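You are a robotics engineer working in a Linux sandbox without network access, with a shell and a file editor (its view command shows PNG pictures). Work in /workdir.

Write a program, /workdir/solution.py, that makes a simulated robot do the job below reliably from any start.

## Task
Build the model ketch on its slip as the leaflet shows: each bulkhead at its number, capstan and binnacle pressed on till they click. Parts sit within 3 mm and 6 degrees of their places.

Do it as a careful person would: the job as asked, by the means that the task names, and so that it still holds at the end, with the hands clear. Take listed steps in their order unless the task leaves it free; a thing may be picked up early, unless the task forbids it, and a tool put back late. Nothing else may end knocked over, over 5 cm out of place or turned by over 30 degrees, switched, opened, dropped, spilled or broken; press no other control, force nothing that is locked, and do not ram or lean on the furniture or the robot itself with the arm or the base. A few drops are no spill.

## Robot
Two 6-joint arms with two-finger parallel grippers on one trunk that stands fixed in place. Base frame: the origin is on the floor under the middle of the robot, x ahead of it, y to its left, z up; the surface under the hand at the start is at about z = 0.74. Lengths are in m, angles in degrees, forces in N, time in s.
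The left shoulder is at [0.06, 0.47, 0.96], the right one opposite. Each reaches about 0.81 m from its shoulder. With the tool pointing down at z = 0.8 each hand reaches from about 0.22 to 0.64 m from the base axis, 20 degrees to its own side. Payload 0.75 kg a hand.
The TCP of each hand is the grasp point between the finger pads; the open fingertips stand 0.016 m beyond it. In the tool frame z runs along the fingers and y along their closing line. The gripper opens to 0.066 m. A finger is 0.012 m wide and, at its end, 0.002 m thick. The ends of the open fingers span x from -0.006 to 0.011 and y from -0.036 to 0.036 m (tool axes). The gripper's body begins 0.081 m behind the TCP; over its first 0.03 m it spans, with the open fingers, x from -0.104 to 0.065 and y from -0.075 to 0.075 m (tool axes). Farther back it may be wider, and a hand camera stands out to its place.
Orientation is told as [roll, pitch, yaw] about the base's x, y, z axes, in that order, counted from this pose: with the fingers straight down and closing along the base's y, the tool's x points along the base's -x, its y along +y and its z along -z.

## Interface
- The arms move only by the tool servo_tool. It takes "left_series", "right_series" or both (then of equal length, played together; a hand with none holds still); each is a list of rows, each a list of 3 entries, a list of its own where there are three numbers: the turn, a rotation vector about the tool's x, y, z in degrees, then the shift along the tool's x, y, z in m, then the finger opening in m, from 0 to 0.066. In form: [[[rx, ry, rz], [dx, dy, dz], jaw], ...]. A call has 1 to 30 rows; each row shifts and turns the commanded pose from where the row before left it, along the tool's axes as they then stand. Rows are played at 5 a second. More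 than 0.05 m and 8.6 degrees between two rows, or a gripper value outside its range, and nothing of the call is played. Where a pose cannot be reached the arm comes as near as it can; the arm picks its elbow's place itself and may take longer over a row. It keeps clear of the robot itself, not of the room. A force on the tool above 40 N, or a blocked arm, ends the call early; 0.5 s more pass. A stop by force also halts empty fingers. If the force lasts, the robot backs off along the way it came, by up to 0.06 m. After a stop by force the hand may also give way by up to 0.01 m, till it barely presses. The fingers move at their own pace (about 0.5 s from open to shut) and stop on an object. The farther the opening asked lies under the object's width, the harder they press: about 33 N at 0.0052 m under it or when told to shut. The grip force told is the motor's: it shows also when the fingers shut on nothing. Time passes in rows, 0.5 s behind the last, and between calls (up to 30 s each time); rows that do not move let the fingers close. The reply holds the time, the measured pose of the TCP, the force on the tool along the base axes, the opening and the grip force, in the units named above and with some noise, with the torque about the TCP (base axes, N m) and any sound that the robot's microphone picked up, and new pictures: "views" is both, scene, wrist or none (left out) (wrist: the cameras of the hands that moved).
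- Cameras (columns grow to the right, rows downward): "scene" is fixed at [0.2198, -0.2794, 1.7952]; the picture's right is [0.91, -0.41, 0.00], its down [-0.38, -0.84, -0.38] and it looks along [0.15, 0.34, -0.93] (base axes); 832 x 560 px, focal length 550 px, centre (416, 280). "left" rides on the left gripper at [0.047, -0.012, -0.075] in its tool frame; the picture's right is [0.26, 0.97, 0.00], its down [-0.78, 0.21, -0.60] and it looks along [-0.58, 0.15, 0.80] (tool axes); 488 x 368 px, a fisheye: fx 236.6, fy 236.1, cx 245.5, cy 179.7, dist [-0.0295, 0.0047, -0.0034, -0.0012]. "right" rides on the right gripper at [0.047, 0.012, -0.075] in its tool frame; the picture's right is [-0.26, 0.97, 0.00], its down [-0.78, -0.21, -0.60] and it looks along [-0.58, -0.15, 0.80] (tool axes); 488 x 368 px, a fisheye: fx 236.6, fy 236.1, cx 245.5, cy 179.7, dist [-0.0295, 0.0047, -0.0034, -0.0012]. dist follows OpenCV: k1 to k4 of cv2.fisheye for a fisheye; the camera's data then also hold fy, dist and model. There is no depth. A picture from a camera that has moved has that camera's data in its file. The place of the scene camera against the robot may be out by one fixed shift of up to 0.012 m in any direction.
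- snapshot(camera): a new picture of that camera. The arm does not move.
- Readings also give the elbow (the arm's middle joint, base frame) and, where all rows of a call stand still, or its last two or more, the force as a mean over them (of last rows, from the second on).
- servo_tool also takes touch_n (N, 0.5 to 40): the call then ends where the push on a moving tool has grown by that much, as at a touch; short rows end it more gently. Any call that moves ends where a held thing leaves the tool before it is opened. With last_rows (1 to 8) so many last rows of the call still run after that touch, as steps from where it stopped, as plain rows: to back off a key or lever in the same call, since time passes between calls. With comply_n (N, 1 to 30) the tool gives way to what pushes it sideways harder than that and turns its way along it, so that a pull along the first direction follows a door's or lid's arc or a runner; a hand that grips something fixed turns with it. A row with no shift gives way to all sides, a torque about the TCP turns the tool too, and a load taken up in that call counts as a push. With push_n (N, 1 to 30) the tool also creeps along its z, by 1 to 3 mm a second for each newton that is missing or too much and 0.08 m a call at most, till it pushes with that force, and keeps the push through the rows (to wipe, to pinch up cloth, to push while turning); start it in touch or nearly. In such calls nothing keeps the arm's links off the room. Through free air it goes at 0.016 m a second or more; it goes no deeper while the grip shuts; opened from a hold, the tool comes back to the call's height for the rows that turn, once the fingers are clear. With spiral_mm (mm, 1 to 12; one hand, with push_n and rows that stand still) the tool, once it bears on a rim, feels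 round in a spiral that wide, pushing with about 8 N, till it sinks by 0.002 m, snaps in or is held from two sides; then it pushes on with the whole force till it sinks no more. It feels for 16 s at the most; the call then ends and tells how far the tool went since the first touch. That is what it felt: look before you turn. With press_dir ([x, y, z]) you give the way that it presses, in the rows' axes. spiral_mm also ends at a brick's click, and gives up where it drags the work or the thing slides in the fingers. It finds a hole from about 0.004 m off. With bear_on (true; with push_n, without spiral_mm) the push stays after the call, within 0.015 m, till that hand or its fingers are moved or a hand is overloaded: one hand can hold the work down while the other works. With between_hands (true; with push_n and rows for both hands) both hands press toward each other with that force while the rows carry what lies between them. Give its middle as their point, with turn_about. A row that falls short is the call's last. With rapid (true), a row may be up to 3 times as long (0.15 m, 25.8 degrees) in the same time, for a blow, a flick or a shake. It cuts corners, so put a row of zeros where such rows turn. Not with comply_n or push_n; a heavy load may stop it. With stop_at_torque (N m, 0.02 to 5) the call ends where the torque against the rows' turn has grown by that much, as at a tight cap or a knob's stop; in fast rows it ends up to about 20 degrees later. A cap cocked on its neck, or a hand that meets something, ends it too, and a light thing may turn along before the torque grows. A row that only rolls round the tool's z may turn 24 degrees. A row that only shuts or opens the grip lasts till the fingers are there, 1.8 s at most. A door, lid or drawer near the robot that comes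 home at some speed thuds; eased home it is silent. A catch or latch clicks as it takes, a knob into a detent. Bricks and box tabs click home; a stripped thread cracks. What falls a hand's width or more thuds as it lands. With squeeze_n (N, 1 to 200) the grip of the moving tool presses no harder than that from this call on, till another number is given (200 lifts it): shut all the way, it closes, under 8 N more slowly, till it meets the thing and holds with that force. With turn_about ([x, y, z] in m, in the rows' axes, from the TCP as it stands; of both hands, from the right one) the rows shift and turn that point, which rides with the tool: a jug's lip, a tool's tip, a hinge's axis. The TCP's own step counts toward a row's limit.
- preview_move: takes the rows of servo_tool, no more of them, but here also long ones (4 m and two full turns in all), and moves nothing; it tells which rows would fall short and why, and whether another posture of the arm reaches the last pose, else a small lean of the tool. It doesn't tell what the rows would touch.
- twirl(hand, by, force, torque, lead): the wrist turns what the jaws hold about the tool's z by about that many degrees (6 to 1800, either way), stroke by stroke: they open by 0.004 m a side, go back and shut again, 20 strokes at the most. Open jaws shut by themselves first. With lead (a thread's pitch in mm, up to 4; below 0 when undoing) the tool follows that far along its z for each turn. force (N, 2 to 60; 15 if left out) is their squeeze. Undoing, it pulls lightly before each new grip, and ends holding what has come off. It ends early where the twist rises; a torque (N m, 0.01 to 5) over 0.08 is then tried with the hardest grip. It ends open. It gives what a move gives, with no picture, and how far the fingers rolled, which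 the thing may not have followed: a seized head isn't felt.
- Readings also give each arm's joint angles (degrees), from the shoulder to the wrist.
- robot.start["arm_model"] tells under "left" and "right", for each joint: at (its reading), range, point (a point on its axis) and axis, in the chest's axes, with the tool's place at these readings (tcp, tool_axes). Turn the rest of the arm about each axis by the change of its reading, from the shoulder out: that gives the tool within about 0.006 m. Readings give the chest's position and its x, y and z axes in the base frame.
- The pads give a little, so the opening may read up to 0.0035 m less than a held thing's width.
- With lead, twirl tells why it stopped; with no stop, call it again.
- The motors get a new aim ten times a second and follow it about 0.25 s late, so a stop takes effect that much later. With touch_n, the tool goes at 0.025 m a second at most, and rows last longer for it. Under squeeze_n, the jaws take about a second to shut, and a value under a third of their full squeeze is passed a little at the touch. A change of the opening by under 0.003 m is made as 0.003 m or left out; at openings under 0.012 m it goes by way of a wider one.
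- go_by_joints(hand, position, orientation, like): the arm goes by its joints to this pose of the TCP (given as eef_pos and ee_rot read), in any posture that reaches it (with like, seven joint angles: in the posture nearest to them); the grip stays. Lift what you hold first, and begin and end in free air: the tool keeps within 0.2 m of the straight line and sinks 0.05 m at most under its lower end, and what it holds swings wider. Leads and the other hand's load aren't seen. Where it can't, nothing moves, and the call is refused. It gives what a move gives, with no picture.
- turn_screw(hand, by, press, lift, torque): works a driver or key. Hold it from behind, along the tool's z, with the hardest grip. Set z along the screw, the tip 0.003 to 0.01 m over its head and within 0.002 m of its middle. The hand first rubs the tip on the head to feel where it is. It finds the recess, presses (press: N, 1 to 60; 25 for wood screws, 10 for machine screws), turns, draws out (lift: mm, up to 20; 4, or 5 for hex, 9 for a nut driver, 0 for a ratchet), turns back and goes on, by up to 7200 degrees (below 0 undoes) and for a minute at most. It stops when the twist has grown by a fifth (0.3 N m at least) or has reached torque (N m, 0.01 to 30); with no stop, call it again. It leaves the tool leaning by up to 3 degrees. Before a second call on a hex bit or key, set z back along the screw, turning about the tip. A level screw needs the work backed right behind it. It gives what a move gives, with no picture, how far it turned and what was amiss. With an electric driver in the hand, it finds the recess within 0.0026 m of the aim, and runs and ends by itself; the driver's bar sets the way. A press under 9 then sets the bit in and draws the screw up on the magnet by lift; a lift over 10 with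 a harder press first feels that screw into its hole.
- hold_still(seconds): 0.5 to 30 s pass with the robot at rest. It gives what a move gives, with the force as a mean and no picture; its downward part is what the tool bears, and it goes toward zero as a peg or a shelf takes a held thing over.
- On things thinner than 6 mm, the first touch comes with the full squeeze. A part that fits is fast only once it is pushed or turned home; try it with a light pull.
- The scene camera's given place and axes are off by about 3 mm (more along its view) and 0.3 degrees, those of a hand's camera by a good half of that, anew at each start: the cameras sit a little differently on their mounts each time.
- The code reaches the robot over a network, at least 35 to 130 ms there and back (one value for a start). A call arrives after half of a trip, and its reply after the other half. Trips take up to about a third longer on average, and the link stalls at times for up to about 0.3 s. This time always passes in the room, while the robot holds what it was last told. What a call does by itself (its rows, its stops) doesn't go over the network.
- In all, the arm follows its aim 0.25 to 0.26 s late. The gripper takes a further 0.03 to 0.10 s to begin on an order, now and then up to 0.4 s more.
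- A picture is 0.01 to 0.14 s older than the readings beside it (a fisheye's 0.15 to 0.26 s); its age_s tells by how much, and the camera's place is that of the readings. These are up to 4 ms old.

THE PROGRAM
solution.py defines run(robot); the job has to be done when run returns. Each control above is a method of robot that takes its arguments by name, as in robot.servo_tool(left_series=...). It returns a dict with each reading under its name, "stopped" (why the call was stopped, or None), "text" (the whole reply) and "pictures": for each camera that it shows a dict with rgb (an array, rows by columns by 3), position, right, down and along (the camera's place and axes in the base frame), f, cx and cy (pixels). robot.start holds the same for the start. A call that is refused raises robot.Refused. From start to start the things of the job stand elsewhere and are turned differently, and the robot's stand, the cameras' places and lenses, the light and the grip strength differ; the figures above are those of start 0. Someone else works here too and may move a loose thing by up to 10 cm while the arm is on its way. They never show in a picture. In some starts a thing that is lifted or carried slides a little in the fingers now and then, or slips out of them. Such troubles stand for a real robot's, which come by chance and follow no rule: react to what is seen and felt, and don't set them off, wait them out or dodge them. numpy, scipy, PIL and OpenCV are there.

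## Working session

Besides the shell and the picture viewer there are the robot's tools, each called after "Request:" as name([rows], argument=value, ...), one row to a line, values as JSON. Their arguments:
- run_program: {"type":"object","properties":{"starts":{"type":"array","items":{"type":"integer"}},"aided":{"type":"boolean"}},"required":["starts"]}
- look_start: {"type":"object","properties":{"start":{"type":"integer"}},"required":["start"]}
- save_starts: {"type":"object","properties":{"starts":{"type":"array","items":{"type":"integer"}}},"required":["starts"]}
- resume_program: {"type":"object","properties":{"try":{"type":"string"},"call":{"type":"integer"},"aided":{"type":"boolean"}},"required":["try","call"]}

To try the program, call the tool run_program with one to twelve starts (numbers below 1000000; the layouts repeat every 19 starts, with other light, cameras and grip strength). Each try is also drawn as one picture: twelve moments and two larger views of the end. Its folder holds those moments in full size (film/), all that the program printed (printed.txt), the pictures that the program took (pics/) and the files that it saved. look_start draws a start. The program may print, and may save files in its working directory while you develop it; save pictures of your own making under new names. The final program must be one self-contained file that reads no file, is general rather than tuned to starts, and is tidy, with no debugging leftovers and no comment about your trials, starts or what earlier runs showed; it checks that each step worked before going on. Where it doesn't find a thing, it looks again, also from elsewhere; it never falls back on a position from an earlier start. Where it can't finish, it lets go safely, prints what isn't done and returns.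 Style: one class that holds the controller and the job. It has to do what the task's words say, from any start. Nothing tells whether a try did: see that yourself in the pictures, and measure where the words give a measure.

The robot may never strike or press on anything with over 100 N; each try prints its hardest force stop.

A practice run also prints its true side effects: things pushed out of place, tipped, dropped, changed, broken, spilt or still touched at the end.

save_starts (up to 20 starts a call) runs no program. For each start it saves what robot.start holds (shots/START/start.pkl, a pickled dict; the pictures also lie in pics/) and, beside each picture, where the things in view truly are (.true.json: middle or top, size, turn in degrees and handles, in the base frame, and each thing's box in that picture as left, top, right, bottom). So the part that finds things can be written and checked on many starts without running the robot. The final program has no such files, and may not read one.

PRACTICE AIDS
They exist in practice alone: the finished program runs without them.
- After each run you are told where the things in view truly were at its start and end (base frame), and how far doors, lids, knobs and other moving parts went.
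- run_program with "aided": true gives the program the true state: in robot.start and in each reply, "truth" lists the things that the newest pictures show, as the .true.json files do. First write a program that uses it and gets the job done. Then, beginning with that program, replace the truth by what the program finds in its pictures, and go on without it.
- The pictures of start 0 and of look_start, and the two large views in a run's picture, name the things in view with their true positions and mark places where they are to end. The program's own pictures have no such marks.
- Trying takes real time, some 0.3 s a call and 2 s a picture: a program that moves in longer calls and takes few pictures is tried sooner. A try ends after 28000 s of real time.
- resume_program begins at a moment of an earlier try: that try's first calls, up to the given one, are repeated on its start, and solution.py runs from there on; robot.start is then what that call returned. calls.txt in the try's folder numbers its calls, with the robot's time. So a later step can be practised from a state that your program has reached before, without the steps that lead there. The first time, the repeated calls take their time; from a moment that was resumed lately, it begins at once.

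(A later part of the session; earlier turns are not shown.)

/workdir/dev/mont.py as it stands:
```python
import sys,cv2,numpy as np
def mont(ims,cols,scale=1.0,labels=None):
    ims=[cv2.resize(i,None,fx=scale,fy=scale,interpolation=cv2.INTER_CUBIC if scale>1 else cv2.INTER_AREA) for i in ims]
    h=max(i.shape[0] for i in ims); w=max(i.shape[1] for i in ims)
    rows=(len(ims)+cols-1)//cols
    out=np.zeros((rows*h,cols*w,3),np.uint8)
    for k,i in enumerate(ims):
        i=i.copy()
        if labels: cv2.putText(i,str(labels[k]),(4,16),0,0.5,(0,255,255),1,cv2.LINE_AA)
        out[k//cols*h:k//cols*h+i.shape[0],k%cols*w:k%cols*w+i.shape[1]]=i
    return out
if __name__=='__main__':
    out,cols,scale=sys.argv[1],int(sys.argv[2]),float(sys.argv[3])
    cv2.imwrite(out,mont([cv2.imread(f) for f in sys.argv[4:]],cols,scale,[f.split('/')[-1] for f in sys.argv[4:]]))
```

```bash
cd /workdir; cat > dev/kin.py <<'EOF'
import numpy as np
from scipy.spatial.transform import Rotation as Rot
R0=np.diag([-1.,1,-1])
def rpy(r,p,y): return Rot.from_euler('xyz',[r,p,y],degrees=True).as_matrix()@R0
def Rz(a): c,s=np.cos(a),np.sin(a); return np.array([[c,-s,0],[s,c,0],[0,0,1.]])
def Ry(a): c,s=np.cos(a),np.sin(a); return np.array([[c,0,s],[0,1.,0],[-s,0,c]])
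# q: 6 joints, sign convention of the right arm (left: j1,j4,j6 negated)
SH={'left':np.array([.06,.47,.96]),'right':np.array([.06,-.47,.96])}
def qread(rep,h):
    q=np.radians(np.delete(rep[h+'_joint angles'],2))
    return q*np.array([-1,1,1,-1,1,-1]) if h=='left' else q
def fk(h,q,frames=False):
    p=SH[h].copy();R=Rz(q[0]);fr=[(p.copy(),R[:,2])]
    R=R@Ry(q[1]);fr.append((p.copy(),R[:,1]));p=p+R@[.05955,0,.3]
    R=R@Ry(q[2]);fr.append((p.copy(),R[:,1]));p=p+R@[0,0,.3]
    R=R@Rz(q[3]);fr.append((p.copy(),R[:,2]))
    R=R@Ry(q[4]);fr.append((p.copy(),R[:,1]))
    R=R@Rz(q[5]);fr.append((p.copy(),R[:,2]));p=p+R@[0,0,.1997]
    return (p,R,fr) if frames else (p,R)
def jac(h,q):
    p,R,fr=fk(h,q,True)
    return np.array([np.r_[np.cross(a,p-o),a] for o,a in fr]).T
L1=np.hypot(.05955,.3);A1=np.arctan2(.05955,.3)
def ik(h,p,R):
    w=p-R[:,2]*.1997-SH[h];q1=np.arctan2(w[1],w[0]);r=np.hypot(w[0],w[1]);d=np.hypot(r,w[2])
    if d>L1+.3: return None
    a=np.arccos((L1**2+d*d-.09)/(2*L1*d));b=np.arccos((d*d-L1**2-.09)/(2*L1*.3))
    q2=np.arctan2(r,w[2])-a-A1;q3=b+A1
    M=(Rz(q1)@Ry(q2+q3)).T@R
    return np.array([q1,q2,q3,np.arctan2(M[1,2],M[0,2]),np.arccos(M[2,2]),np.arctan2(M[2,1],-M[2,0])])
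EOF
cat > dev/a2.py <<'EOF'
import pickle,sys; sys.path.insert(0,'dev')
from kin import *
np.set_printoptions(precision=2,suppress=True,linewidth=170)
L=pickle.load(open('runs/004_start0/log.pkl','rb'))
h='left';pq=None
for i,(t,r,c) in enumerate(L[2:90]):
    qc=ik(h,*c[h]);qm=qread(r,h);q2=ik(h,np.array(r[h+'_eef_pos']),rpy(*r[h+'_ee_rot']))
    if i==0: print(np.degrees(qm),np.degrees(q2),fk(h,qm)[0]-r[h+'_eef_pos']);q0=qc
    if i<6 or i%2==0: print(t,'cmd',np.degrees(qc-q0),'err',np.degrees(q2-qc),'perr',(np.array(r[h+'_eef_pos'])-c[h][0])*1000,r[h+'_wrist_force'])
EOF
python3 dev/a2.py
```

```text
[-45.8  35.3  67.8   0.3  77.  -45.8] [-45.83  35.29  67.75   0.29  76.97 -45.79] [-0.  0. -0.]
 cmd [0. 0. 0. 0. 0. 0.] err [-0.04 -0.61  0.46  0.29  0.15 -0.01] perr [-1.   1.9  3.1] [-11.5, 12.2, -1.1]
still cmd [0. 0. 0. 0. 0. 0.] err [-0.06 -0.4   0.21  0.36  0.12 -0.14] perr [-0.2  1.2  2.5] [-10.3, 11.1, -1.6]
still cmd [0. 0. 0. 0. 0. 0.] err [-0.06 -0.35  0.08  0.36  0.2  -0.14] perr [0.  1.  2.7] [-8.6, 10.0, -0.2]
still cmd [0. 0. 0. 0. 0. 0.] err [-0.07 -0.33  0.05  0.36  0.21 -0.15] perr [0.  0.9 2.7] [-8.4, 8.2, -1.7]
ax2 cmd [ 0.   -0.1  -0.21  0.    0.31  0.  ] err [-0.06 -0.24  0.23  0.36  0.09 -0.14] perr [-0.3  1.3  1. ] [-11.1, 10.6, -2.5]
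ax2 cmd [ 0.   -0.2  -0.43  0.    0.63  0.  ] err [-0.11 -0.07  0.3   0.36 -0.01 -0.19] perr [-0.7  1.1 -0.9] [-8.0, 8.2, -2.5]
ax2 cmd [ 0.   -0.3  -0.65  0.    0.95  0.  ] err [-0.09 -0.03  0.27  0.36 -0.02 -0.17] perr [-0.5  1.1 -1.1] [-10.0, 10.2, -3.0]
ax2 cmd [ 0.   -0.49 -1.1   0.    1.58  0.  ] err [-0.1   0.22  0.33  0.43 -0.12 -0.19] perr [-0.5  1.3 -3.7] [-5.4, 6.1, -2.6]
ax2 cmd [ 0.   -0.67 -1.56  0.    2.23  0.  ] err [-0.05  0.37  0.56  0.35 -0.15 -0.12] perr [-1.1  2.2 -6.2] [-8.7, 7.7, -4.9]
ax2 cmd [ 0.   -0.84 -2.04  0.    2.88  0.  ] err [-0.05  0.52  0.56  0.42 -0.22 -0.13] perr [-0.8  2.2 -7.5] [-6.5, 6.8, -3.8]
ax2 cmd [ 0.   -0.84 -2.04  0.    2.88  0.  ] err [-0.07  0.56  0.14  0.35  0.23 -0.13] perr [-0.9  1.7 -5.7] [-2.5, 1.9, -1.9]
ax2 cmd [ 0.   -0.67 -1.56  0.    2.23  0.  ] err [-0.06  0.34 -0.26  0.35  0.42 -0.12] perr [ 0.1  0.9 -1.7] [3.4, -1.7, 1.6]
ax2 cmd [ 0.   -0.49 -1.1   0.    1.58  0.  ] err [-0.06  0.23 -0.52  0.43  0.44 -0.14] perr [1.1 0.2 0.6] [4.4, -5.4, 3.1]
ax2 cmd [ 0.   -0.3  -0.65  0.    0.95  0.  ] err [-0.05  0.09 -0.78  0.44  0.56 -0.14] perr [ 1.8 -0.4  3.2] [2.9, -4.1, 3.3]
ax2 cmd [ 0.   -0.1  -0.21  0.    0.31  0.  ] err [-0.08 -0.14 -0.78  0.44  0.51 -0.18] perr [ 1.9 -0.9  5.3] [3.3, -3.1, 3.7]
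ax2 cmd [ 0.    0.1   0.21  0.   -0.31  0.  ] err [-0.06 -0.28 -0.8   0.37  0.59 -0.14] perr [ 1.9 -0.9  6.6] [2.3, -2.1, 5.1]
ax2 cmd [ 0.    0.32  0.62  0.   -0.93  0.  ] err [-0.05 -0.25 -0.75  0.37  0.51 -0.14] perr [ 2.  -0.9  6.1] [2.2, -1.9, 4.2]
ax2 cmd [ 0.    0.54  1.01  0.   -1.55  0.  ] err [-0.07 -0.36 -0.56  0.45  0.36 -0.18] perr [ 1.9 -0.7  6.1] [2.2, -3.0, 4.6]
ax2 cmd [ 0.    0.77  1.39  0.   -2.16  0.  ] err [-0.08 -0.42 -0.56  0.45  0.42 -0.19] perr [ 1.8 -0.7  6.6] [1.7, -2.1, 4.6]
ax2 cmd [ 0.    1.01  1.75  0.   -2.76  0.  ] err [-0.05 -0.3  -0.43  0.45  0.31 -0.17] perr [ 1.7 -0.3  4.9] [-0.2, -0.9, 3.9]
ax2 cmd [ 0.    1.01  1.75  0.   -2.76  0.  ] err [-0.07 -0.1  -0.41  0.45  0.1  -0.19] perr [ 1.9 -0.7  3. ] [2.5, -2.8, 2.9]
ax2 cmd [ 0.    0.77  1.39  0.   -2.16  0.  ] err [-0.09  0.13 -0.    0.44 -0.13 -0.2 ] perr [ 0.7  0.3 -1.2] [-6.8, 7.4, -0.9]
ax2 cmd [ 0.    0.54  1.01  0.   -1.55  0.  ] err [-0.04  0.37  0.09  0.43  0.11 -0.15] perr [-0.1  1.7 -3.8] [-7.6, 8.4, -3.7]
ax2 cmd [ 0.    0.32  0.62  0.   -0.93  0.  ] err [-0.04  0.63  0.29  0.42 -0.06 -0.15] perr [-0.6  2.1 -7.1] [-8.1, 8.0, -2.7]
ax2 cmd [ 0.    0.1   0.21  0.   -0.31  0.  ] err [-0.05  0.81  0.1   0.42  0.08 -0.15] perr [-0.5  1.9 -7.8] [-6.3, 5.9, -3.3]
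ax0 cmd [ 0.16  0.31 -0.55  0.    0.24  0.16] err [-0.18  0.58  0.03  0.42  0.1  -0.27] perr [-0.9  0.7 -5.4] [-8.7, 8.4, -3.9]
ax0 cmd [ 0.47  0.93 -1.66  0.    0.72  0.47] err [-0.23 -0.05  0.27  0.5  -0.   -0.44] perr [-1.1  0.6 -0.9] [-10.5, 10.3, -3.2]
ax0 cmd [ 0.78  1.57 -2.79  0.    1.22  0.78] err [-0.26 -0.34  0.42  0.51 -0.14 -0.37] perr [-1.2  0.3  1. ] [-12.5, 11.3, -2.0]
ax0 cmd [ 1.09  2.23 -3.96  0.    1.73  1.09] err [-0.21 -0.41  0.53  0.43 -0.11 -0.29] perr [-1.4  0.8  1.1] [-13.0, 12.5, -2.0]
ax0 cmd [ 1.4   2.9  -5.16  0.    2.27  1.4 ] err [-0.23 -0.42  0.48  0.43 -0.06 -0.41] perr [-1.5  0.6  1.4] [-12.7, 12.0, -2.0]
ax0 cmd [ 1.4   2.9  -5.16  0.    2.27  1.4 ] err [-0.12 -0.   -0.21  0.43  0.21 -0.3 ] perr [0.4 0.1 1.1] [-2.1, 2.7, 1.4]
ax0 cmd [ 1.09  2.23 -3.96  0.    1.73  1.09] err [ 0.08  0.63 -0.75  0.51  0.48 -0.02] perr [ 2.5  1.  -1.9] [6.8, -6.8, 2.3]
ax0 cmd [ 0.78  1.57 -2.79  0.    1.22  0.78] err [ 0.11  1.41 -0.75  0.44  0.48  0.12] perr [ 1.9  1.6 -9. ] [10.1, -9.6, 1.8]
ax0 cmd [ 0.47  0.93 -1.66  0.    0.72  0.47] err [ 0.1   2.03 -0.72  0.43  0.39  0.11] perr [  1.4   1.9 -14.8] [12.5, -11.9, -0.3]
ax0 cmd [ 0.16  0.31 -0.55  0.    0.24  0.16] err [ 0.1   2.08 -0.67  0.42  0.43  0.02] perr [  1.1   2.2 -15.4] [13.4, -13.3, -0.4]
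ax0 cmd [-0.16 -0.31  0.54  0.   -0.23 -0.16] err [ 0.03  2.11 -0.73  0.48  0.39 -0.07] perr [  1.1   1.6 -15.3] [12.8, -13.0, -1.8]
ax0 cmd [-0.48 -0.91  1.6   0.   -0.69 -0.48] err [ 0.08  1.98 -0.51  0.47  0.31 -0.03] perr [  1.    2.3 -15.1] [13.0, -13.1, -1.5]
ax0 cmd [-0.81 -1.5   2.63  0.   -1.14 -0.81] err [ 0.02  2.02 -0.73  0.46  0.49 -0.08] perr [  0.9   1.6 -14.3] [13.4, -13.0, -1.3]
ax0 cmd [-1.13 -2.07  3.64  0.   -1.57 -1.13] err [-0.03  1.9  -0.41  0.45  0.3  -0.03] perr [  0.1   1.8 -14.7] [12.8, -12.8, -0.9]
ax0 cmd [-1.47 -2.64  4.63  0.   -1.99 -1.47] err [ 0.07  1.96 -0.72  0.44  0.55  0.06] perr [  1.1   1.9 -13.6] [11.9, -12.7, -0.8]
ax0 cmd [-1.47 -2.64  4.63  0.   -1.99 -1.47] err [-0.07  1.72 -0.2   0.44  0.27 -0.18] perr [ -0.7   2.  -14.1] [3.0, -2.7, -4.1]
ax0 cmd [-1.13 -2.07  3.64  0.   -1.57 -1.13] err [-0.22  1.08  0.42  0.46 -0.14 -0.43] perr [ -2.2   1.8 -11.6] [-4.4, 3.7, -5.2]
ax0 cmd [-0.81 -1.5   2.63  0.   -1.14 -0.81] err [-0.25  0.51  0.29  0.41  0.06 -0.35] perr [-2.1  1.  -6. ] [-7.3, 6.4, -2.7]
ax0 cmd [-0.48 -0.91  1.6   0.   -0.69 -0.48] err [-0.22 -0.1   0.44  0.43 -0.18 -0.43] perr [-1.3  0.6 -1.3] [-10.4, 10.8, -2.2]
ax0 cmd [-0.16 -0.31  0.54  0.   -0.23 -0.16] err [-0.31 -0.39  0.24  0.51  0.09 -0.53] perr [-1.5  0.   2.3] [-12.4, 11.4, -2.1]
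ax1 cmd [ 0.16 -0.31  0.55  0.   -0.24  0.16] err [-0.16  0.01 -0.42  0.44  0.42 -0.35] perr [ 0.4 -0.3  2.1] [-0.5, -0.8, 2.3]
ax1 cmd [ 0.47 -0.93  1.64  0.   -0.71  0.47] err [-0.1   0.68 -0.49  0.43  0.38 -0.3 ] perr [ 0.6  0.2 -3.6] [7.3, -7.6, 1.4]
```

```bash
cd /workdir; cat dev/kin.py > dev/base1.py; cat >> dev/base1.py <<'EOF'
import pickle, time, cv2, os, sys
class X:
    def __init__(s,robot):
        s.r=robot; s.last=robot.start; s.log=[]
        s.cmd={h:s.meas(h) for h in('left','right')}
        s.jaw={h:0.066 for h in('left','right')}
        s.keep('start',robot.start)
        s.T={t['name']+(str(t['size'][1]) if t['name']=='bulkhead' else ''):t for t in robot.start.get('truth',[])}
    def meas(s,h): return np.array(s.last[h+'_eef_pos']),rpy(*s.last[h+'_ee_rot'])
    def keep(s,tag,rep):
        s.log.append((tag,dict(rep),{h:(s.cmd[h][0].copy(),s.cmd[h][1].copy()) for h in s.cmd}))
    def save(s): pickle.dump(s.log,open('log.pkl','wb'))
    def rows(s,h,p,R,jaw,step=0.03,ang=7):
        p0,Ra=s.cmd[h]; rv=Rot.from_matrix(Ra.T@R).as_rotvec(degrees=True)
        n=int(max(1,np.ceil(np.linalg.norm(p-p0)/step),np.ceil(np.linalg.norm(rv)/ang)))
        out=[];Rc=Ra
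        for i in range(n):
            out.append([(rv/n).tolist(),(Rc.T@(p-p0)/n).tolist(),jaw]); Rc=Rc@Rot.from_rotvec(rv/n,degrees=True).as_matrix()
        return out
    def go(s,h,p,R,jaw=None,step=0.03,ang=7,tag='',still=0,**kw):
        p=np.array(p,float); jaw=s.jaw[h] if jaw is None else jaw; s.jaw[h]=jaw
        q=ik(h,p,R)
        if q is None or q[1]>np.radians(68) or q[2]<np.radians(25): print('unreachable',tag,p); return None
        rows=s.rows(h,p,R,jaw,step,ang)+[[[0,0,0],[0,0,0],jaw]]*still
        for i in range(0,len(rows),30):
            s.last=s.r.servo_tool(**{h+'_series':rows[i:i+30]},**kw)
        s.cmd[h]=(p,R); m,Rm=s.meas(h)
        extra=[l for l in s.last['text'].split('\n') if not l.startswith(('left_','right_','chest','time_s')) and 'joints allow' not in l]
        print(tag,h,'t',s.last['time_s'],'cmd',p.round(4),'err',((m-p)*1000).round(1),Rot.from_matrix(Rm@R.T).as_rotvec(degrees=True).round(1),'F',s.last[h+'_wrist_force'],'w',s.last[h+'_width'],s.last['stopped'],extra)
        s.keep(tag,s.last)
        if any('reach' in e for e in extra) or s.last['stopped']: s.cmd[h]=(m,Rm)
        return s.last
    def snap(s,c,tag=''):
        rep=s.r.snapshot(camera=c); s.keep(tag+':'+c,rep); return rep
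    def shot(s,h,p,R,tag='',**kw):
        if s.go(h,p,R,still=2,tag=tag,**kw): s.snap(h,tag)
EOF
cat > dev/e3.py <<'EOF'
def run(robot):
    x=X(robot)
    c=np.array(x.T['keel building slip']['centre']);cx,cy=c[:2]
    x.go('right',[0.3,-0.45,1.0],rpy(0,0,0))
    print(robot.preview_move(right_series=[[[0,0,0],[0,0,0.01],0.066]])['text'])
    x.snap('scene')
    if cx<0.45:
        x.go('left',[cx,cy+.2,.95],rpy(0,0,0))
        for dx,z in((0.047,0.875),(0.0,0.87),(0.02,0.93)):
            for dy in (0.18,0.11,0.05,0,-0.05,-0.1):
                x.shot('left',[cx+dx,cy+dy,z],rpy(-10 if dy<0 else 0,0,0),'slip')
        for yaw in(-45,-90,-130,45,80):
            for dy in(0.12,0.03):
                x.shot('left',[cx,cy+dy,.88],rpy(0,0,yaw),'slip')
        x.go('left',[cx,cy+.2,.95],rpy(0,0,0))
        for yaw in (0,-45,-90,45,90):
            x.shot('left',[0.33,0.44,.84],rpy(0,0,yaw),'rack')
            x.shot('left',[0.47,0.45,.84],rpy(0,0,yaw),'rack')
        x.go('left',[0.3,0.45,1.0],rpy(0,0,0))
        d=np.array(x.T['ship deck']['centre'])
        x.go('right',[d[0]-.1,d[1],.98],rpy(0,0,0))
        for dx in(-0.1,-0.05,0,0.05,0.1,0.15):
            x.shot('right',[d[0]+dx,d[1]+0.02,.81],rpy(0,0,0),'deck')
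        x.shot('right',[d[0]+.04,d[1],.90],rpy(0,0,0),'deck')
        for dx in(-0.08,0,0.06,0.12):
            x.shot('right',[d[0]+dx,d[1]+0.02,.83],rpy(0,0,90),'deck')
        x.go('right',[0.33,-0.3,.92],rpy(0,0,90))
        for yaw in(90,45,0,-45):
            x.shot('right',[0.35,-0.30,.795],rpy(0,0,yaw),'dinghy')
        for yaw in(-45,0,45,90):
            x.shot('right',[0.25,-0.35,.80],rpy(0,0,yaw),'cabin')
        x.go('right',[0.41,-0.32,.92],rpy(0,0,90))
        x.shot('right',[0.41,-0.32,.83],rpy(0,0,90),'caps')
        x.shot('right',[0.39,-0.34,.79],rpy(0,-30,45),'caps')
        x.shot('right',[0.37,-0.33,.79],rpy(0,-30,0),'caps')
        x.go('right',[0.37,-0.33,.9],rpy(0,-30,0))
        x.go('right',[0.4,-0.48,.9],rpy(0,-30,50))
        x.shot('right',[0.46,-0.40,.84],rpy(0,-50,50),'mast')
        x.shot('right',[0.46,-0.40,.88],rpy(0,-60,50),'mast')
        x.shot('right',[0.43,-0.43,.82],rpy(0,-50,50),'mast')
    else:
        x.go('left',[cx-.08,cy+.1,.95],rpy(0,0,0))
        for pitch,dx,z in((-35,-0.05,0.82),(-55,-0.035,0.83),(-55,-0.08,0.81)):
            for dy in (0.16,0.08,0,-0.06,-0.12):
                x.shot('left',[cx+dx,cy+dy,z],rpy(0,pitch,-10 if dy<0 else 0),'slip')
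        x.go('left',[cx-.1,cy+.1,.95],rpy(0,0,0))
        x.go('left',[0.3,0.45,1.0],rpy(0,0,0))
        x.go('right',[cx-.1,cy-.15,.95],rpy(0,0,0))
        for pitch,dx,z in((-35,-0.05,0.82),(-55,-0.035,0.83)):
            for dy in (-0.16,-0.1,-0.04):
                x.shot('right',[cx+dx,cy+dy,z],rpy(0,pitch,20),'slip')
        x.go('right',[cx-.1,cy-.15,.95],rpy(0,0,0))
    x.save(); print('\n'*3000)
EOF
cat dev/base1.py dev/e3.py > solution.py
```

```text
(no output)
```

Request:
run_program(starts=[7,0], aided=true)

```text
start 7: the program ran to its end; ended at 147 s after 133 calls; force stops 0; side effects: none; picture: runs/005_start7/film.png
truly, at the start (base frame, m): keel building slip middle [0.418, 0.085, 0.791], turned -89.0 degrees; bulkhead middle [0.375, 0.441, 0.773], turned 4.0 degrees; bulkhead middle [0.507, 0.45, 0.773], turned 4.0 degrees; bulkhead middle [0.287, 0.434, 0.773], turned 4.0 degrees; bulkhead middle [0.551, 0.453, 0.773], turned 4.0 degrees; bulkhead middle [0.419, 0.444, 0.773], turned 4.0 degrees; bulkhead middle [0.331, 0.437, 0.773], turned 4.0 degrees; bulkhead middle [0.463, 0.447, 0.773], turned 4.0 degrees; ship deck middle [0.408, -0.215, 0.76], turned -3.0 degrees; ship cabin middle [0.248, -0.35, 0.761], turned 36.0 degrees; dinghy middle [0.354, -0.297, 0.756], turned -179.0 degrees; short mast middle [0.488, -0.336, 0.816], turned -93.0 degrees; tall mast middle [0.538, -0.339, 0.841], turned -93.0 degrees; capstan middle [0.402, -0.297, 0.761], turned -93.0 degrees; binnacle middle [0.453, -0.331, 0.757], turned -89.0 degrees; ship fittings board middle [0.407, -0.263, 0.755], turned -93.0 degrees
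truly, at the end (base frame, m): keel building slip middle [0.418, 0.085, 0.791], turned -89.0 degrees; bulkhead middle [0.375, 0.441, 0.773], turned 4.0 degrees; bulkhead middle [0.507, 0.45, 0.773], turned 4.0 degrees; bulkhead middle [0.287, 0.434, 0.773], turned 4.0 degrees; bulkhead middle [0.551, 0.453, 0.773], turned 4.0 degrees; bulkhead middle [0.419, 0.444, 0.773], turned 4.0 degrees; bulkhead middle [0.331, 0.437, 0.773], turned 4.0 degrees; bulkhead middle [0.463, 0.447, 0.773], turned 4.0 degrees; ship deck middle [0.408, -0.215, 0.76], turned -3.0 degrees; ship cabin middle [0.248, -0.35, 0.761], turned 36.0 degrees; dinghy middle [0.354, -0.297, 0.756], turned -179.0 degrees; short mast middle [0.488, -0.336, 0.816], turned -93.0 degrees; tall mast middle [0.538, -0.339, 0.841], turned -93.0 degrees; capstan middle [0.402, -0.297, 0.761], turned -93.0 degrees; binnacle middle [0.453, -0.331, 0.757], turned -89.0 degrees; ship fittings board middle [0.407, -0.263, 0.755], turned -93.0 degrees

start 0: the program ran to its end; ended at 50 s after 48 calls; force stops 0; side effects: none; picture: runs/005_start0/film.png
truly, at the start (base frame, m): keel building slip middle [0.552, 0.097, 0.791], turned -87.0 degrees; bulkhead middle [0.426, 0.439, 0.773], turned -2.0 degrees; bulkhead middle [0.558, 0.435, 0.773], turned -2.0 degrees; bulkhead middle [0.338, 0.442, 0.773], turned -2.0 degrees; bulkhead middle [0.602, 0.433, 0.773], turned -2.0 degrees; bulkhead middle [0.47, 0.438, 0.773], turned -2.0 degrees; bulkhead middle [0.382, 0.44, 0.773], turned -2.0 degrees; bulkhead middle [0.514, 0.436, 0.773], turned -2.0 degrees; ship deck middle [0.453, -0.192, 0.76], turned 0.0 degrees; ship cabin middle [0.274, -0.288, 0.758], turned -47.0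 degrees; dinghy middle [0.629, -0.266, 0.753], turned -90.0 degrees; short mast middle [0.54, -0.308, 0.816], turned -90.0 degrees; tall mast middle [0.59, -0.308, 0.841], turned -90.0 degrees; capstan middle [0.437, -0.324, 0.761], turned -90.0 degrees; binnacle middle [0.485, -0.292, 0.764], turned -90.0 degrees; bulkhead board middle [0.47, 0.438, 0.75], turned -92.0 degrees
truly, at the end (base frame, m): keel building slip middle [0.552, 0.097, 0.791], turned -87.0 degrees; bulkhead middle [0.426, 0.439, 0.773], turned -2.0 degrees; bulkhead middle [0.558, 0.435, 0.773], turned -2.0 degrees; bulkhead middle [0.338, 0.442, 0.773], turned -2.0 degrees; bulkhead middle [0.602, 0.433, 0.773], turned -2.0 degrees; bulkhead middle [0.47, 0.438, 0.773], turned -2.0 degrees; bulkhead middle [0.382, 0.44, 0.773], turned -2.0 degrees; bulkhead middle [0.514, 0.436, 0.773], turned -2.0 degrees; ship deck middle [0.453, -0.192, 0.76], turned 0.0 degrees; ship cabin middle [0.274, -0.288, 0.758], turned -47.0 degrees; dinghy middle [0.629, -0.266, 0.753], turned -90.0 degrees; short mast middle [0.54, -0.308, 0.816], turned -90.0 degrees; tall mast middle [0.59, -0.308, 0.841], turned -90.0 degrees; capstan middle [0.437, -0.324, 0.761], turned -90.0 degrees; binnacle middle [0.485, -0.292, 0.764], turned -90.0 degrees; ketch leaflet middle [0.745, 0.111, 0.873], turned -84.0 degrees
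```

```bash
cd /workdir; head -5 runs/005_start7/printed.txt; grep -h -v "None \[\]" runs/005_start*/printed.txt | grep . | cut -c1-250; cat > dev/lg.py <<'EOF'
import pickle,numpy as np,cv2,sys
def shots(run):
    L=pickle.load(open(f'/workdir/runs/{run}/log.pkl','rb'));out=[];last=None
    for t,r,c in L:
        if 'time_s' in r: last=r
        if t!='start' and r.get('pictures'):
            for cam,p in r['pictures'].items(): out.append(dict(tag=t,cam=cam,pic=p,rep=last,cmd=c))
    return out
EOF
python3 -c "
import sys;sys.path.insert(0,'dev')
from lg import *;from mont import mont
S=shots('005_start0');print([(i,s['tag']) for i,s in enumerate(S)])
k=[6,8,10,13,18,20]
cv2.imwrite('v/a.png',mont([S[i]['pic']['rgb'][::-1,::-1,::-1] for i in k if i<len(S)],2,1.6,k))
S=shots('005_start7');print([(i,s['tag']) for i,s in enumerate(S)])
"
```

```text
 right t 3.0 cmd [ 0.3  -0.45  1.  ] err [1.2 3.5 0. ] [ 0.7 -0.  -0.1] F [9.0, 1.7, 0.8] w 0.066 None []
every row is in reach
 left t 4.6 cmd [0.418 0.285 0.95 ] err [-1.7 -3.5  5.5] [-0.4 -0.6  0.1] F [1.6, -0.8, 4.3] w 0.066 None []
slip left t 6.4 cmd [0.465 0.265 0.875] err [-4.6 -0.8  3. ] [-0.1  0.1  0.1] F [-9.5, 4.6, 1.2] w 0.066 None []
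slip left t 8.0 cmd [0.465 0.195 0.875] err [-0.5 -0.1  2.6] [-0.3 -0.1  0.1] F [-11.1, 9.1, -1.3] w 0.066 None []
every row is in reach
unreachable  [ 0.452 -0.053  0.95 ]
unreachable  [ 0.452 -0.053  0.95 ]
every row is in reach
unreachable slip [ 0.465 -0.015  0.875]
unreachable slip [ 0.438 -0.015  0.93 ]
caps right t 138.9 cmd [ 0.37 -0.33  0.79] err [11.7 -4.9 -2.9] [ 1.2  0.3 22.1] F [7.6, 0.5, -8.7] w 0.066 None ['right hand out of reach, approached as far as the arm can: row 4 (row 4: joint 4, 6 at its end (1 is at the shoulder); short by 0.003 m
 right t 139.7 cmd [ 0.37 -0.33  0.9 ] err [  10.8   -5.2 -110.7] [ 1.9  0.8 20.1] F [6.8, 1.3, -8.0] w 0.066 None ['right hand out of reach, approached as far as the arm can: row 1 (row 1: joint 4, 6 at its end (1 is at the shoulder); short by 0.026
[(0, ':scene'), (1, 'slip:left'), (2, 'slip:left'), (3, 'slip:left'), (4, 'slip:left'), (5, 'slip:left'), (6, 'slip:left'), (7, 'slip:left'), (8, 'slip:left'), (9, 'slip:left'), (10, 'slip:left'), (11, 'slip:left'), (12, 'slip:left'), (13, 'slip:left'), (14, 'slip:left'), (15, 'slip:left'), (16, 'slip:right'), (17, 'slip:right'), (18, 'slip:right'), (19, 'slip:right'), (20, 'slip:right'), (21, 'slip:right')]
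[(0, ':scene'), (1, 'slip:left'), (2, 'slip:left'), (3, 'slip:left'), (4, 'slip:left'), (5, 'slip:left'), (6, 'slip:left'), (7, 'slip:left'), (8, 'slip:left'), (9, 'slip:left'), (10, 'slip:left'), (11, 'slip:left'), (12, 'slip:left'), (13, 'slip:left'), (14, 'slip:left'), (15, 'slip:left'), (16, 'slip:left'), (17, 'slip:left'), (18, 'slip:left'), (19, 'slip:left'), (20, 'slip:left'), (21, 'slip:left'), (22, 'slip:left'), (23, 'slip:left'), (24, 'slip:left'), (25, 'slip:left'), (26, 'slip:left'), (27, 'rack:left'), (28, 'rack:left'), (29, 'rack:left'), (30, 'rack:left'), (31, 'rack:left'), (32, 'rack:left'), (33, 'rack:left'), (34, 'rack:left'), (35, 'rack:left'), (36, 'rack:left'), (37, 'deck:right'), (38, 'deck:right'), (39, 'deck:right'), (40, 'deck:right'), (41, 'deck:right'), (42, 'deck:right'), (43, 'deck:right'), (44, 'deck:right'), (45, 'deck:right'), (46, 'deck:right'), (47, 'deck:right'), (48, 'dinghy:right'), (49, 'dinghy:right'), (50, 'dinghy:right'), (51, 'dinghy:right'), (52, 'cabin:right'), (53, 'cabin:right'), (54, 'cabin:right'), (55, 'cabin:right'), (56, 'caps:right'), (57, 'caps:right'), (58, 'caps:right'), (59, 'mast:right'), (60, 'mast:right'), (61, 'mast:right')]
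```

View /workdir/v/a.png

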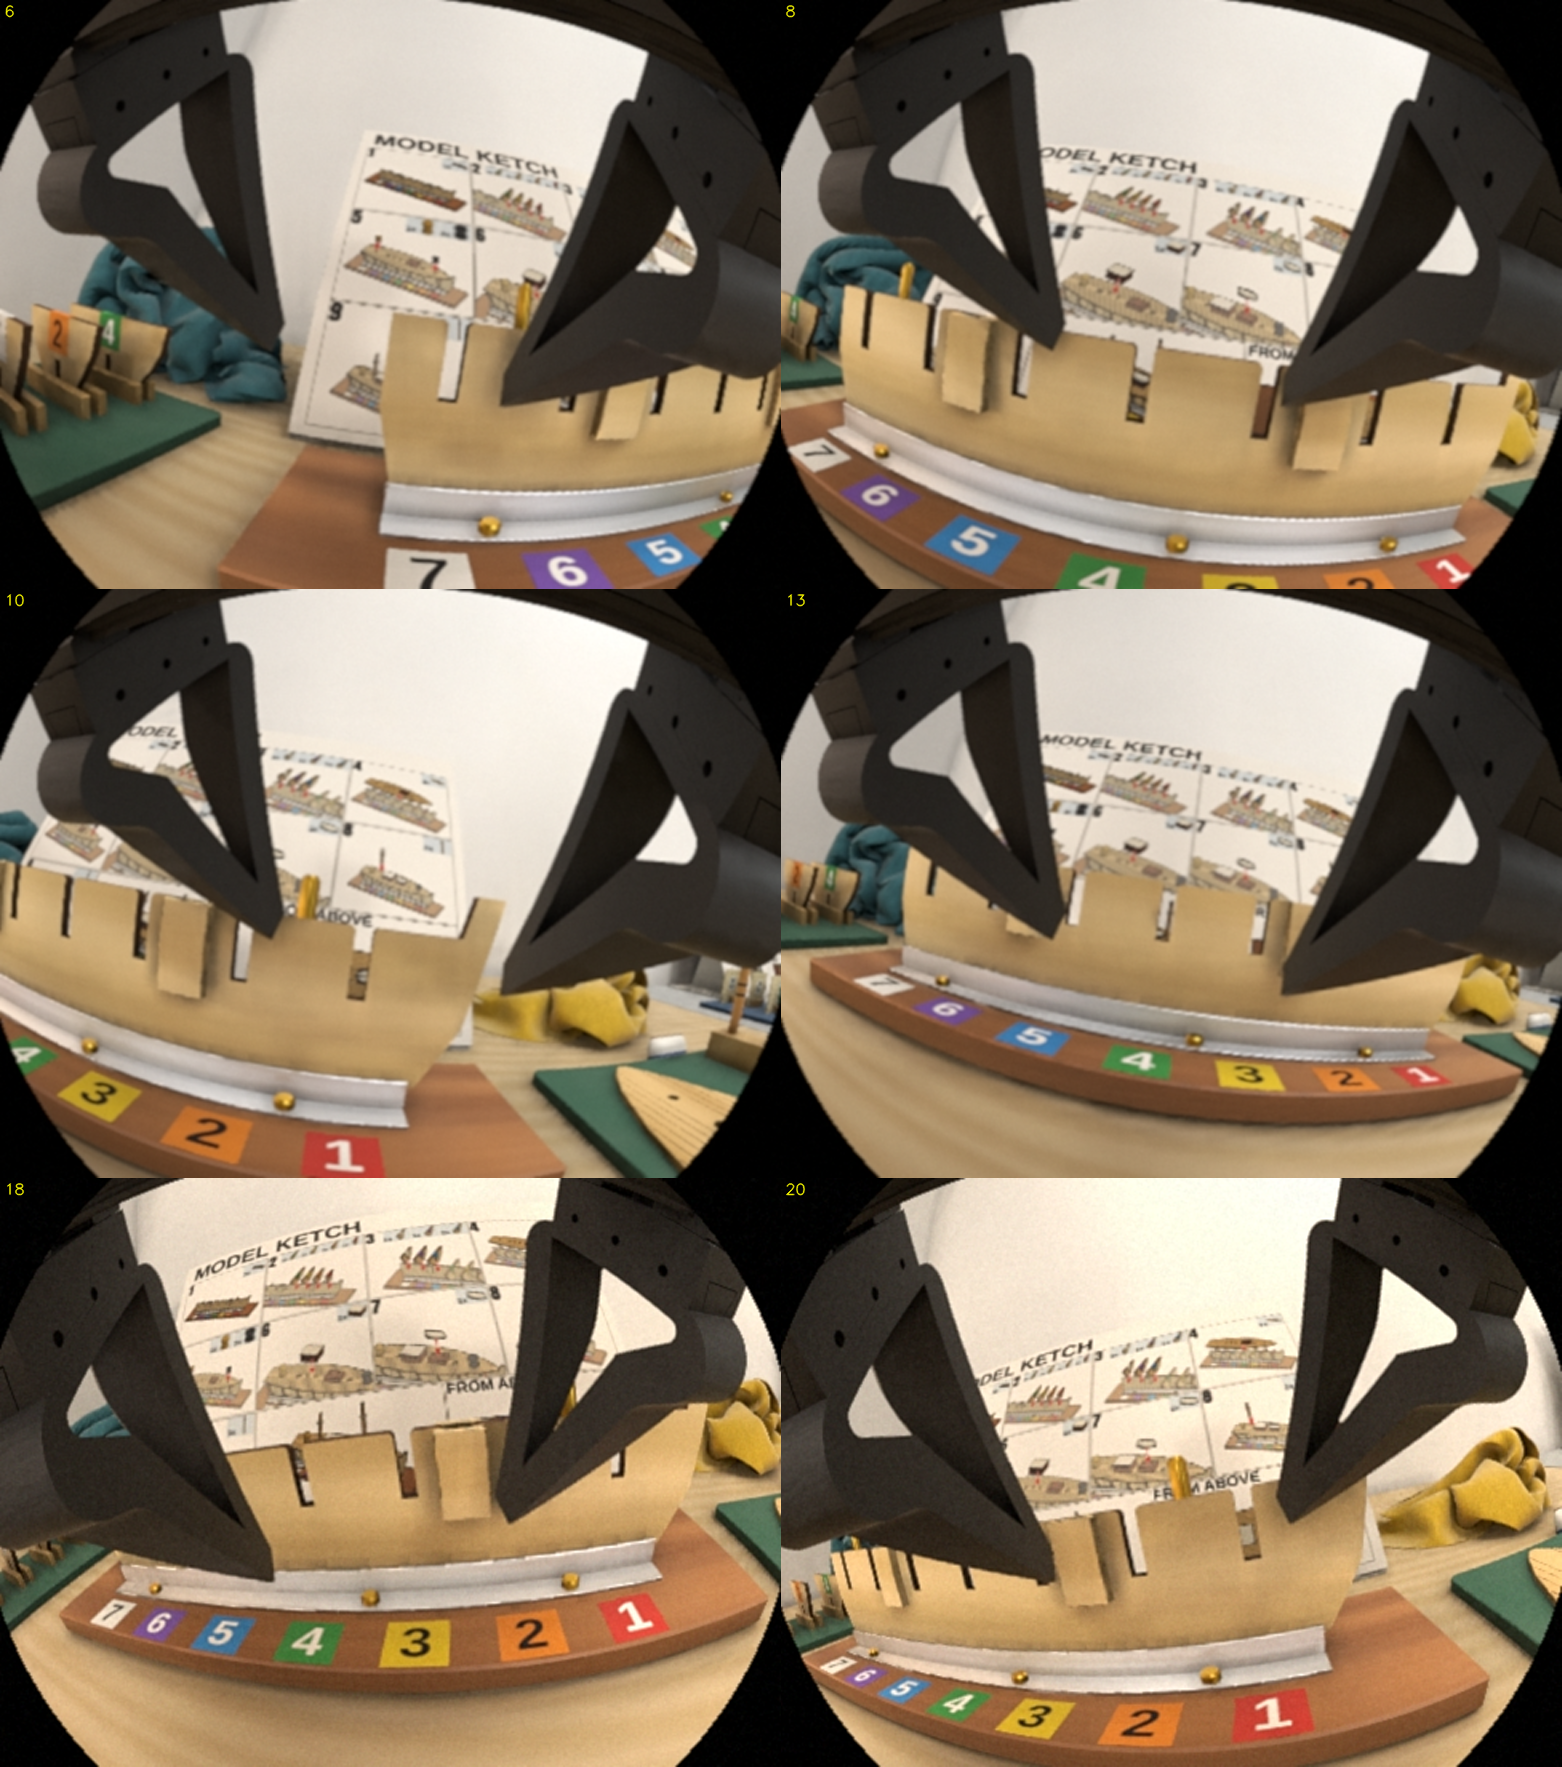

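```bash
mkdir -p /workdir/src; cd /workdir; cat > src/geo.py <<'EOF'
import time
from types import SimpleNamespace as Record

import cv2
import numpy as np
from scipy.spatial import ConvexHull
from scipy.spatial.transform import Rotation

MM = 1e-3
DEG = np.pi / 180
X, Y, Z = np.eye(3)


# ---------------------------------------------------------------- poses

def unit(v):
    v = np.asarray(v, float)
    return v / np.maximum(np.linalg.norm(v, axis=-1, keepdims=True), 1e-12)


def turn(vector):
    """Rotation matrix of a rotation vector."""
    return cv2.Rodrigues(np.asarray(vector, float).reshape(3, 1))[0]


def turn_of(matrix):
    """Rotation vector of a rotation matrix or pose."""
    return Rotation.from_matrix(matrix[:3, :3]).as_rotvec()


def pose(place=(0, 0, 0), axes=None):
    out = np.eye(4)
    out[:3, 3] = place
    if axes is not None:
        out[:3, :3] = axes
    return out


def flat_pose(x, y, z, yaw):
    return pose((x, y, z), turn(Z * yaw))


def inverse(T):
    return pose(-T[:3, :3].T @ T[:3, 3], T[:3, :3].T)


def apply(T, points):
    return np.asarray(points) @ T[:3, :3].T + T[:3, 3]


def shifted(T, shift):
    return pose(T[:3, 3] + shift, T[:3, :3])


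def nudged(T, step):
    """The pose shifted by step[:3] and turned about its own origin by step[3:], in the outer axes."""
    return pose(T[:3, 3] + step[:3], turn(step[3:]) @ T[:3, :3])


def difference(A, B):
    """The step that nudges pose B to pose A."""
    return np.r_[A[:3, 3] - B[:3, 3], turn_of(A[:3, :3] @ B[:3, :3].T)]


def yaw_of(T):
    return np.arctan2(T[1, 0], T[0, 0])


def wrap(angle):
    return (angle + np.pi) % (2 * np.pi) - np.pi


# ---------------------------------------------------------------- shapes
# A shape is a list of edges (two ends, the normals of the two faces, sharp or not) to be matched with pictures,
# and a list of convex blocks that hide what lies behind them. Sizes are given in mm.

def block(points):
    points = np.asarray(points, float) * MM
    planes = ConvexHull(points).equations
    planes = planes[np.unique(planes.round(5), axis=0, return_index=True)[1]]
    centre = (points.min(0) + points.max(0)) / 2
    return Record(normals=planes[:, :3], offsets=planes[:, 3], centre=centre,
                  radius=np.linalg.norm(points - centre, axis=1).max())


def piece(a, b, n1, n2, sharp, blocks=()):
    count = len(a)
    wide = [np.broadcast_to(np.asarray(v, float), (count, 3)) for v in (a, b, n1, n2)]
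    return Record(a=wide[0] * MM, b=wide[1] * MM, n1=wide[2], n2=wide[3],
                  sharp=np.broadcast_to(sharp, count), blocks=list(blocks))


def join(*pieces):
    arrays = {key: np.concatenate([getattr(p, key) for p in pieces]) for key in ('a', 'b', 'n1', 'n2', 'sharp')}
    return Record(**arrays, blocks=[b for p in pieces for b in p.blocks])


def prism(outline, low, high, axes=(X, Y, Z)):
    """An outline in the plane of the first two axes, drawn out along the third."""
    outline = np.asarray(outline, float)
    ahead = np.roll(outline, -1, 0) - outline
    sense = np.sign(np.sum(outline[:, 0] * ahead[:, 1] - outline[:, 1] * ahead[:, 0]))
    u, v, w = axes
    side = unit(sense * (np.outer(ahead[:, 1], u) - np.outer(ahead[:, 0], v)))
    ring = np.outer(outline[:, 0], u) + np.outer(outline[:, 1], v)
    foot, top, before = ring + low * w, ring + high * w, np.roll(side, 1, 0)
    return join(piece(foot, np.roll(foot, -1, 0), side, -w, True, [block(np.r_[foot, top])]),
                piece(top, np.roll(top, -1, 0), side, w, True),
                piece(foot, top, side, before, np.sum(side * before, 1) < 0.5))


def rectangle(x0, x1, y0, y1):
    return [(x0, y0), (x1, y0), (x1, y1), (x0, y1)]


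def box(x0, x1, y0, y1, z0, z1):
    return prism(rectangle(x0, x1, y0, y1), z0, z1)


def circle(x, y, radius, count=16):
    angle = np.arange(count) * 2 * np.pi / count
    return np.c_[x + radius * np.cos(angle), y + radius * np.sin(angle)]


def mark(outline, level, axes=(X, Y, Z)):
    """An outline on a face whose normal is the third axis."""
    outline = np.asarray(outline, float)
    ring = np.outer(outline[:, 0], axes[0]) + np.outer(outline[:, 1], axes[1]) + level * axes[2]
    return piece(ring, np.roll(ring, -1, 0), axes[2], axes[2], True)


def loft(rings, convex=False):
    """A closed body through rings of equally many points, each running counter-clockwise, from the bottom up."""
    rings = np.asarray(rings, float)
    ahead = np.roll(rings, -1, 1)
    faces = unit(np.cross(ahead[1:] - rings[:-1], rings[1:] - ahead[:-1]))
    cap = np.broadcast_to(Z, (1,) + faces.shape[1:])
    below, above, before = np.r_[-cap, faces], np.r_[faces, cap], np.roll(faces, 1, 1)
    bands = [rings] if convex else [rings[i:i + 2] for i in range(len(rings) - 1)]
    blocks = [block(band.reshape(-1, 3)) for band in bands if np.ptp(band[..., 2]) > 0.01]
    rows = [v.reshape(-1, 3) for v in (rings, ahead, below, above, rings[:-1], rings[1:], faces, before)]
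    return join(piece(*rows[:4], np.sum(rows[2] * rows[3], 1) < 0.5, blocks),
                piece(*rows[4:], np.sum(rows[6] * rows[7], 1) < 0.5))


def lathe(profile, x=0.0, y=0.0, count=24, convex=False):
    """A turned body from (radius, height) pairs."""
    return loft([np.c_[circle(x, y, r, count), np.full(count, z)] for r, z in profile], convex)


def screen(points):
    """A convex block that only hides things."""
    none = np.zeros((0, 3))
    return piece(none, none, none, none, False, [block(points)])


def hidden(shape, eye, points, slack=0.7 * MM):
    """Which points the shape hides from the eye, all in the shape's frame."""
    rays = points - eye
    length = np.linalg.norm(rays, axis=1)
    rays = rays / length[:, None]
    out = np.zeros(len(points), bool)
    for b in shape.blocks:
        to_centre = b.centre - eye
        along = rays @ to_centre
        near = np.flatnonzero(~out & (to_centre @ to_centre - along ** 2 < b.radius ** 2) & (along - b.radius < length))
        if len(near):
            slope = rays[near] @ b.normals.T
            with np.errstate(divide='ignore', invalid='ignore'):
                reach = -(b.normals @ eye + b.offsets + 0.08 * MM) / slope
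            enter = np.where(slope < 0, reach, 0).max(1)
            leave = np.where(slope >= 0, reach, np.inf).min(1)
            out[near] = (enter < leave) & (enter < length[near] - slack)
    return out


# ---------------------------------------------------------------- pictures

def make_view(picture):
    """A picture with its camera, ready for measuring."""
    axes = Rotation.from_matrix(np.column_stack([picture[k] for k in ('right', 'down', 'along')])).as_matrix()
    rgb = np.ascontiguousarray(picture['rgb'])
    fisheye = picture.get('model') == 'fisheye'
    return Record(rgb=rgb, smooth=cv2.GaussianBlur(rgb.astype(np.float32), (0, 0), 0.6), fisheye=fisheye,
                  focal=np.array([picture['f'], picture.get('fy', picture['f'])], float),
                  centre=np.array([picture['cx'], picture['cy']], float) - 0.5,
                  dist=np.asarray(picture['dist'], float) if fisheye else None,
                  told=pose(picture['position'], axes), pose=pose(picture['position'], axes), screens=[])


def bend(view, angle):
    k, a2 = view.dist, angle * angle
    return angle * (1 + a2 * (k[0] + a2 * (k[1] + a2 * (k[2] + a2 * k[3]))))


def project(view, points):
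    """Pixels of points that are given in the camera's frame."""
    if not view.fisheye:
        return points[..., :2] / np.maximum(points[..., 2:], 1e-3) * view.focal + view.centre
    radius = np.maximum(np.linalg.norm(points[..., :2], axis=-1, keepdims=True), 1e-9)
    angle = np.minimum(np.arctan2(radius, points[..., 2:]), 1.4)
    return points[..., :2] / radius * bend(view, angle) * view.focal + view.centre


def pixel_rays(view, pixels):
    """Directions of pixels in the camera's frame."""
    flat = (np.asarray(pixels, float) - view.centre) / view.focal
    if not view.fisheye:
        return unit(np.concatenate([flat, np.ones(flat.shape[:-1] + (1,))], -1))
    radius = np.maximum(np.linalg.norm(flat, axis=-1, keepdims=True), 1e-9)
    angle = radius.copy()
    for _ in range(6):
        angle = np.minimum(angle * radius / bend(view, angle), 1.4)
    return np.concatenate([flat / radius * np.sin(angle), np.cos(angle)], -1)


def in_picture(view, pixels, margin=4):
    height, width = view.rgb.shape[:2]
    inside = (pixels >= margin).all(-1) & (pixels[..., 0] < width - margin) & (pixels[..., 1] < height - margin)
    if view.fisheye:
        inside &= np.linalg.norm(pixels - view.centre, axis=-1) < 0.485 * width - margin
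    return inside


def sample(image, pixels):
    """The image's values at pixels, of any array shape."""
    flat = np.asarray(pixels, np.float32).reshape(-1, 2)
    count = len(flat)
    grid = np.resize(flat, ((count + 1023) // 1024 * 1024, 2)).reshape(-1, 1024, 2)
    values = cv2.remap(image, grid, None, cv2.INTER_LINEAR, borderMode=cv2.BORDER_REPLICATE)
    return values.reshape((-1,) + image.shape[2:])[:count].reshape(np.shape(pixels)[:-1] + image.shape[2:])


def edge_points(view, shape, T, others=(), spacing=4.0, apart=2.2):
    """Points on the edges of a shape that the camera sees. T and the others' poses are in the camera's frame."""
    eye = inverse(T)[:3, 3]
    sight = unit(eye - (shape.a + shape.b) / 2)
    f1, f2 = np.sum(shape.n1 * sight, 1), np.sum(shape.n2 * sight, 1)
    edges = np.flatnonzero(np.where(shape.sharp, np.maximum(f1, f2) > 0.03, f1 * f2 < 0))
    a, b = shape.a[edges], shape.b[edges]
    ra, rb = unit(a - eye), unit(b - eye)
    size = np.arccos(np.clip(np.sum(ra * rb, 1), -1, 1)) * view.focal[0] / spacing
    count = np.diff(np.r_[0, np.round(np.cumsum(size))]).astype(int)
    which = np.repeat(np.arange(len(edges)), count)
    share = (np.arange(len(which)) - np.repeat(np.cumsum(count) - count, count) + 0.5) / count[which]
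    da, db = np.linalg.norm(a - eye, axis=1)[which], np.linalg.norm(b - eye, axis=1)[which]
    share = share * da / (share * da + (1 - share) * db)
    points = a[which] + share[:, None] * (b - a)[which]
    ahead = unit(b - a)[which]
    seen = apply(T, points)
    pixels = project(view, seen)
    keep = np.flatnonzero(in_picture(view, pixels) & (seen[:, 2] > 0.01))
    keep = keep[~hidden(shape, eye, points[keep])]
    tangent = unit(project(view, apply(T, points[keep] + 0.1 * MM * ahead[keep])) - pixels[keep])
    normal = np.c_[-tangent[:, 1], tangent[:, 0]]
    free = np.ones(len(keep), bool)
    for other, place in list(others) + view.screens:
        back = inverse(place)
        free[free] = ~hidden(other, back[:3, 3], apply(back, seen[keep[free]]))
    keep, tangent, normal = keep[free], tangent[free], normal[free]
    gap = pixels[keep][None] - pixels[keep][:, None]
    across, along = np.abs(np.einsum('ijk,ik->ij', gap, normal)), np.abs(np.einsum('ijk,ik->ij', gap, tangent))
    crowded = ((across < apart) & (across > 0.3 + 0.25 * along) & (along < 0.6 * spacing)).any(1)
    keep, normal = keep[~crowded], normal[~crowded]
    return Record(points=points[keep], pixels=pixels[keep], normal=normal, edge=edges[which[keep]], share=share[keep])


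def edge_profiles(view, pixels, normal, reach):
    """How fast the colour changes across an edge, in steps of half a pixel to either side of it."""
    offsets = np.arange(-reach - 1, reach + 1.01, 0.5)
    tangent = np.c_[normal[:, 1], -normal[:, 0]]
    line = pixels[:, None] + offsets[None, :, None] * normal[:, None]
    colour = sum(sample(view.smooth, line + side * tangent[:, None]) for side in (-1.0, 0.0, 1.0)) / 3
    return offsets[1:-1], np.linalg.norm(colour[:, 2:] - colour[:, :-2], axis=-1)


def find_edges(view, pixels, normal, reach):
    """The offset to the likeliest edge along each normal, and a weight for it (0 where there is none)."""
    offsets, slope = edge_profiles(view, pixels, normal, reach)
    mid, left, right = slope[:, 1:-1], slope[:, :-2], slope[:, 2:]
    offsets = offsets[1:-1]
    peak = (mid >= left) & (mid > right) & (mid > 4)
    merit = peak * mid / (mid + 15) * np.exp(-0.5 * (offsets / (0.6 * reach)) ** 2)
    rows, best = np.arange(len(pixels)), merit.argmax(1)
    m, l, r = mid[rows, best], left[rows, best], right[rows, best]
    offset = offsets[best] + 0.25 * (l - r) / np.minimum(l + r - 2 * m, -1e-6)
    found = peak[rows, best]
    return np.where(found, offset, 0), found * m * m / (m * m + 150)
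EOF
cat > dev/tools.py <<'EOF'
import sys,pickle,json
sys.path[:0]=['/workdir/src','/workdir/dev']
from geo import *
from mont import mont
from lg import shots
np.set_printoptions(precision=3,suppress=True,linewidth=170)
def rectify(view,T,u,v,level,axes=(X,Y,Z),res=5,grid=10):
    """T: object pose in camera frame; u,v ranges in mm; v runs upward"""
    uu,vv=np.meshgrid(np.arange(u[0],u[1],1/res),np.arange(v[1],v[0],-1/res))
    P=(uu[...,None]*axes[0]+vv[...,None]*axes[1]+level*axes[2])*MM
    px=project(view,apply(T,P)).astype(np.float32)
    im=cv2.remap(view.rgb[:,:,::-1],px,None,cv2.INTER_CUBIC)
    return im
def gridify(im,u,v,res,grid=10):
    im=np.ascontiguousarray(im.astype(np.uint8));o=im.copy()
    for a in range(int(np.ceil(u[0]/grid))*grid,int(u[1]),grid):
        x=int(round((a-u[0])*res));cv2.line(o,(x,0),(x,im.shape[0]),(255,255,0),1)
    for a in range(int(np.ceil(v[0]/grid))*grid,int(v[1]),grid):
        y=int(round((v[1]-a)*res));cv2.line(o,(0,y),(im.shape[1],y),(255,255,0),1)
    im=cv2.addWeighted(im,.7,o,.3,0)
    for a in range(int(np.ceil(u[0]/grid))*grid,int(u[1]),grid):
        cv2.putText(im,str(a),(int((a-u[0])*res)+1,12),0,.38,(255,0,255),1,cv2.LINE_AA)
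    for a in range(int(np.ceil(v[0]/grid))*grid,int(v[1]),grid):
        cv2.putText(im,str(a),(1,int((v[1]-a)*res)-1),0,.38,(255,0,255),1,cv2.LINE_AA)
    return im
def overlay(view,items,scale=2,crop=None,spacing=3.0):
    im=cv2.resize(view.rgb[:,:,::-1],None,fx=scale,fy=scale,interpolation=cv2.INTER_CUBIC)
    for k,(sh,T) in enumerate(items):
        e=edge_points(view,sh,T,[o for j,o in enumerate(items) if j!=k],spacing=spacing,apart=0)
        for p in e.pixels:
            cv2.circle(im,tuple(((p+.5)*scale*16-8).astype(int)),16,[(0,255,0),(255,0,255),(255,255,0),(0,0,255)][k%4],-1,cv2.LINE_AA,4)
    if crop is not None:
        x0,y0,x1,y1=[int(c*scale) for c in crop]; im=im[max(y0,0):y1,max(x0,0):x1]
    return im
EOF
python3 -c "
import sys;sys.path.insert(0,'dev')
from tools import *
ims=[]
for run,T in (('005_start0',flat_pose(.552,.097,.74,-87*DEG)),('005_start7',flat_pose(.418,.085,.74,-89*DEG))):
    v=make_view(shots(run)[0]['pic'])
    ims.append(gridify(rectify(v,inverse(v.pose)@T,(-200,200),(-60,60),12,res=4),(-200,200),(-60,60),4,20))
cv2.imwrite('v/a.png',np.vstack(ims))
"
```

```text
(no output)
```

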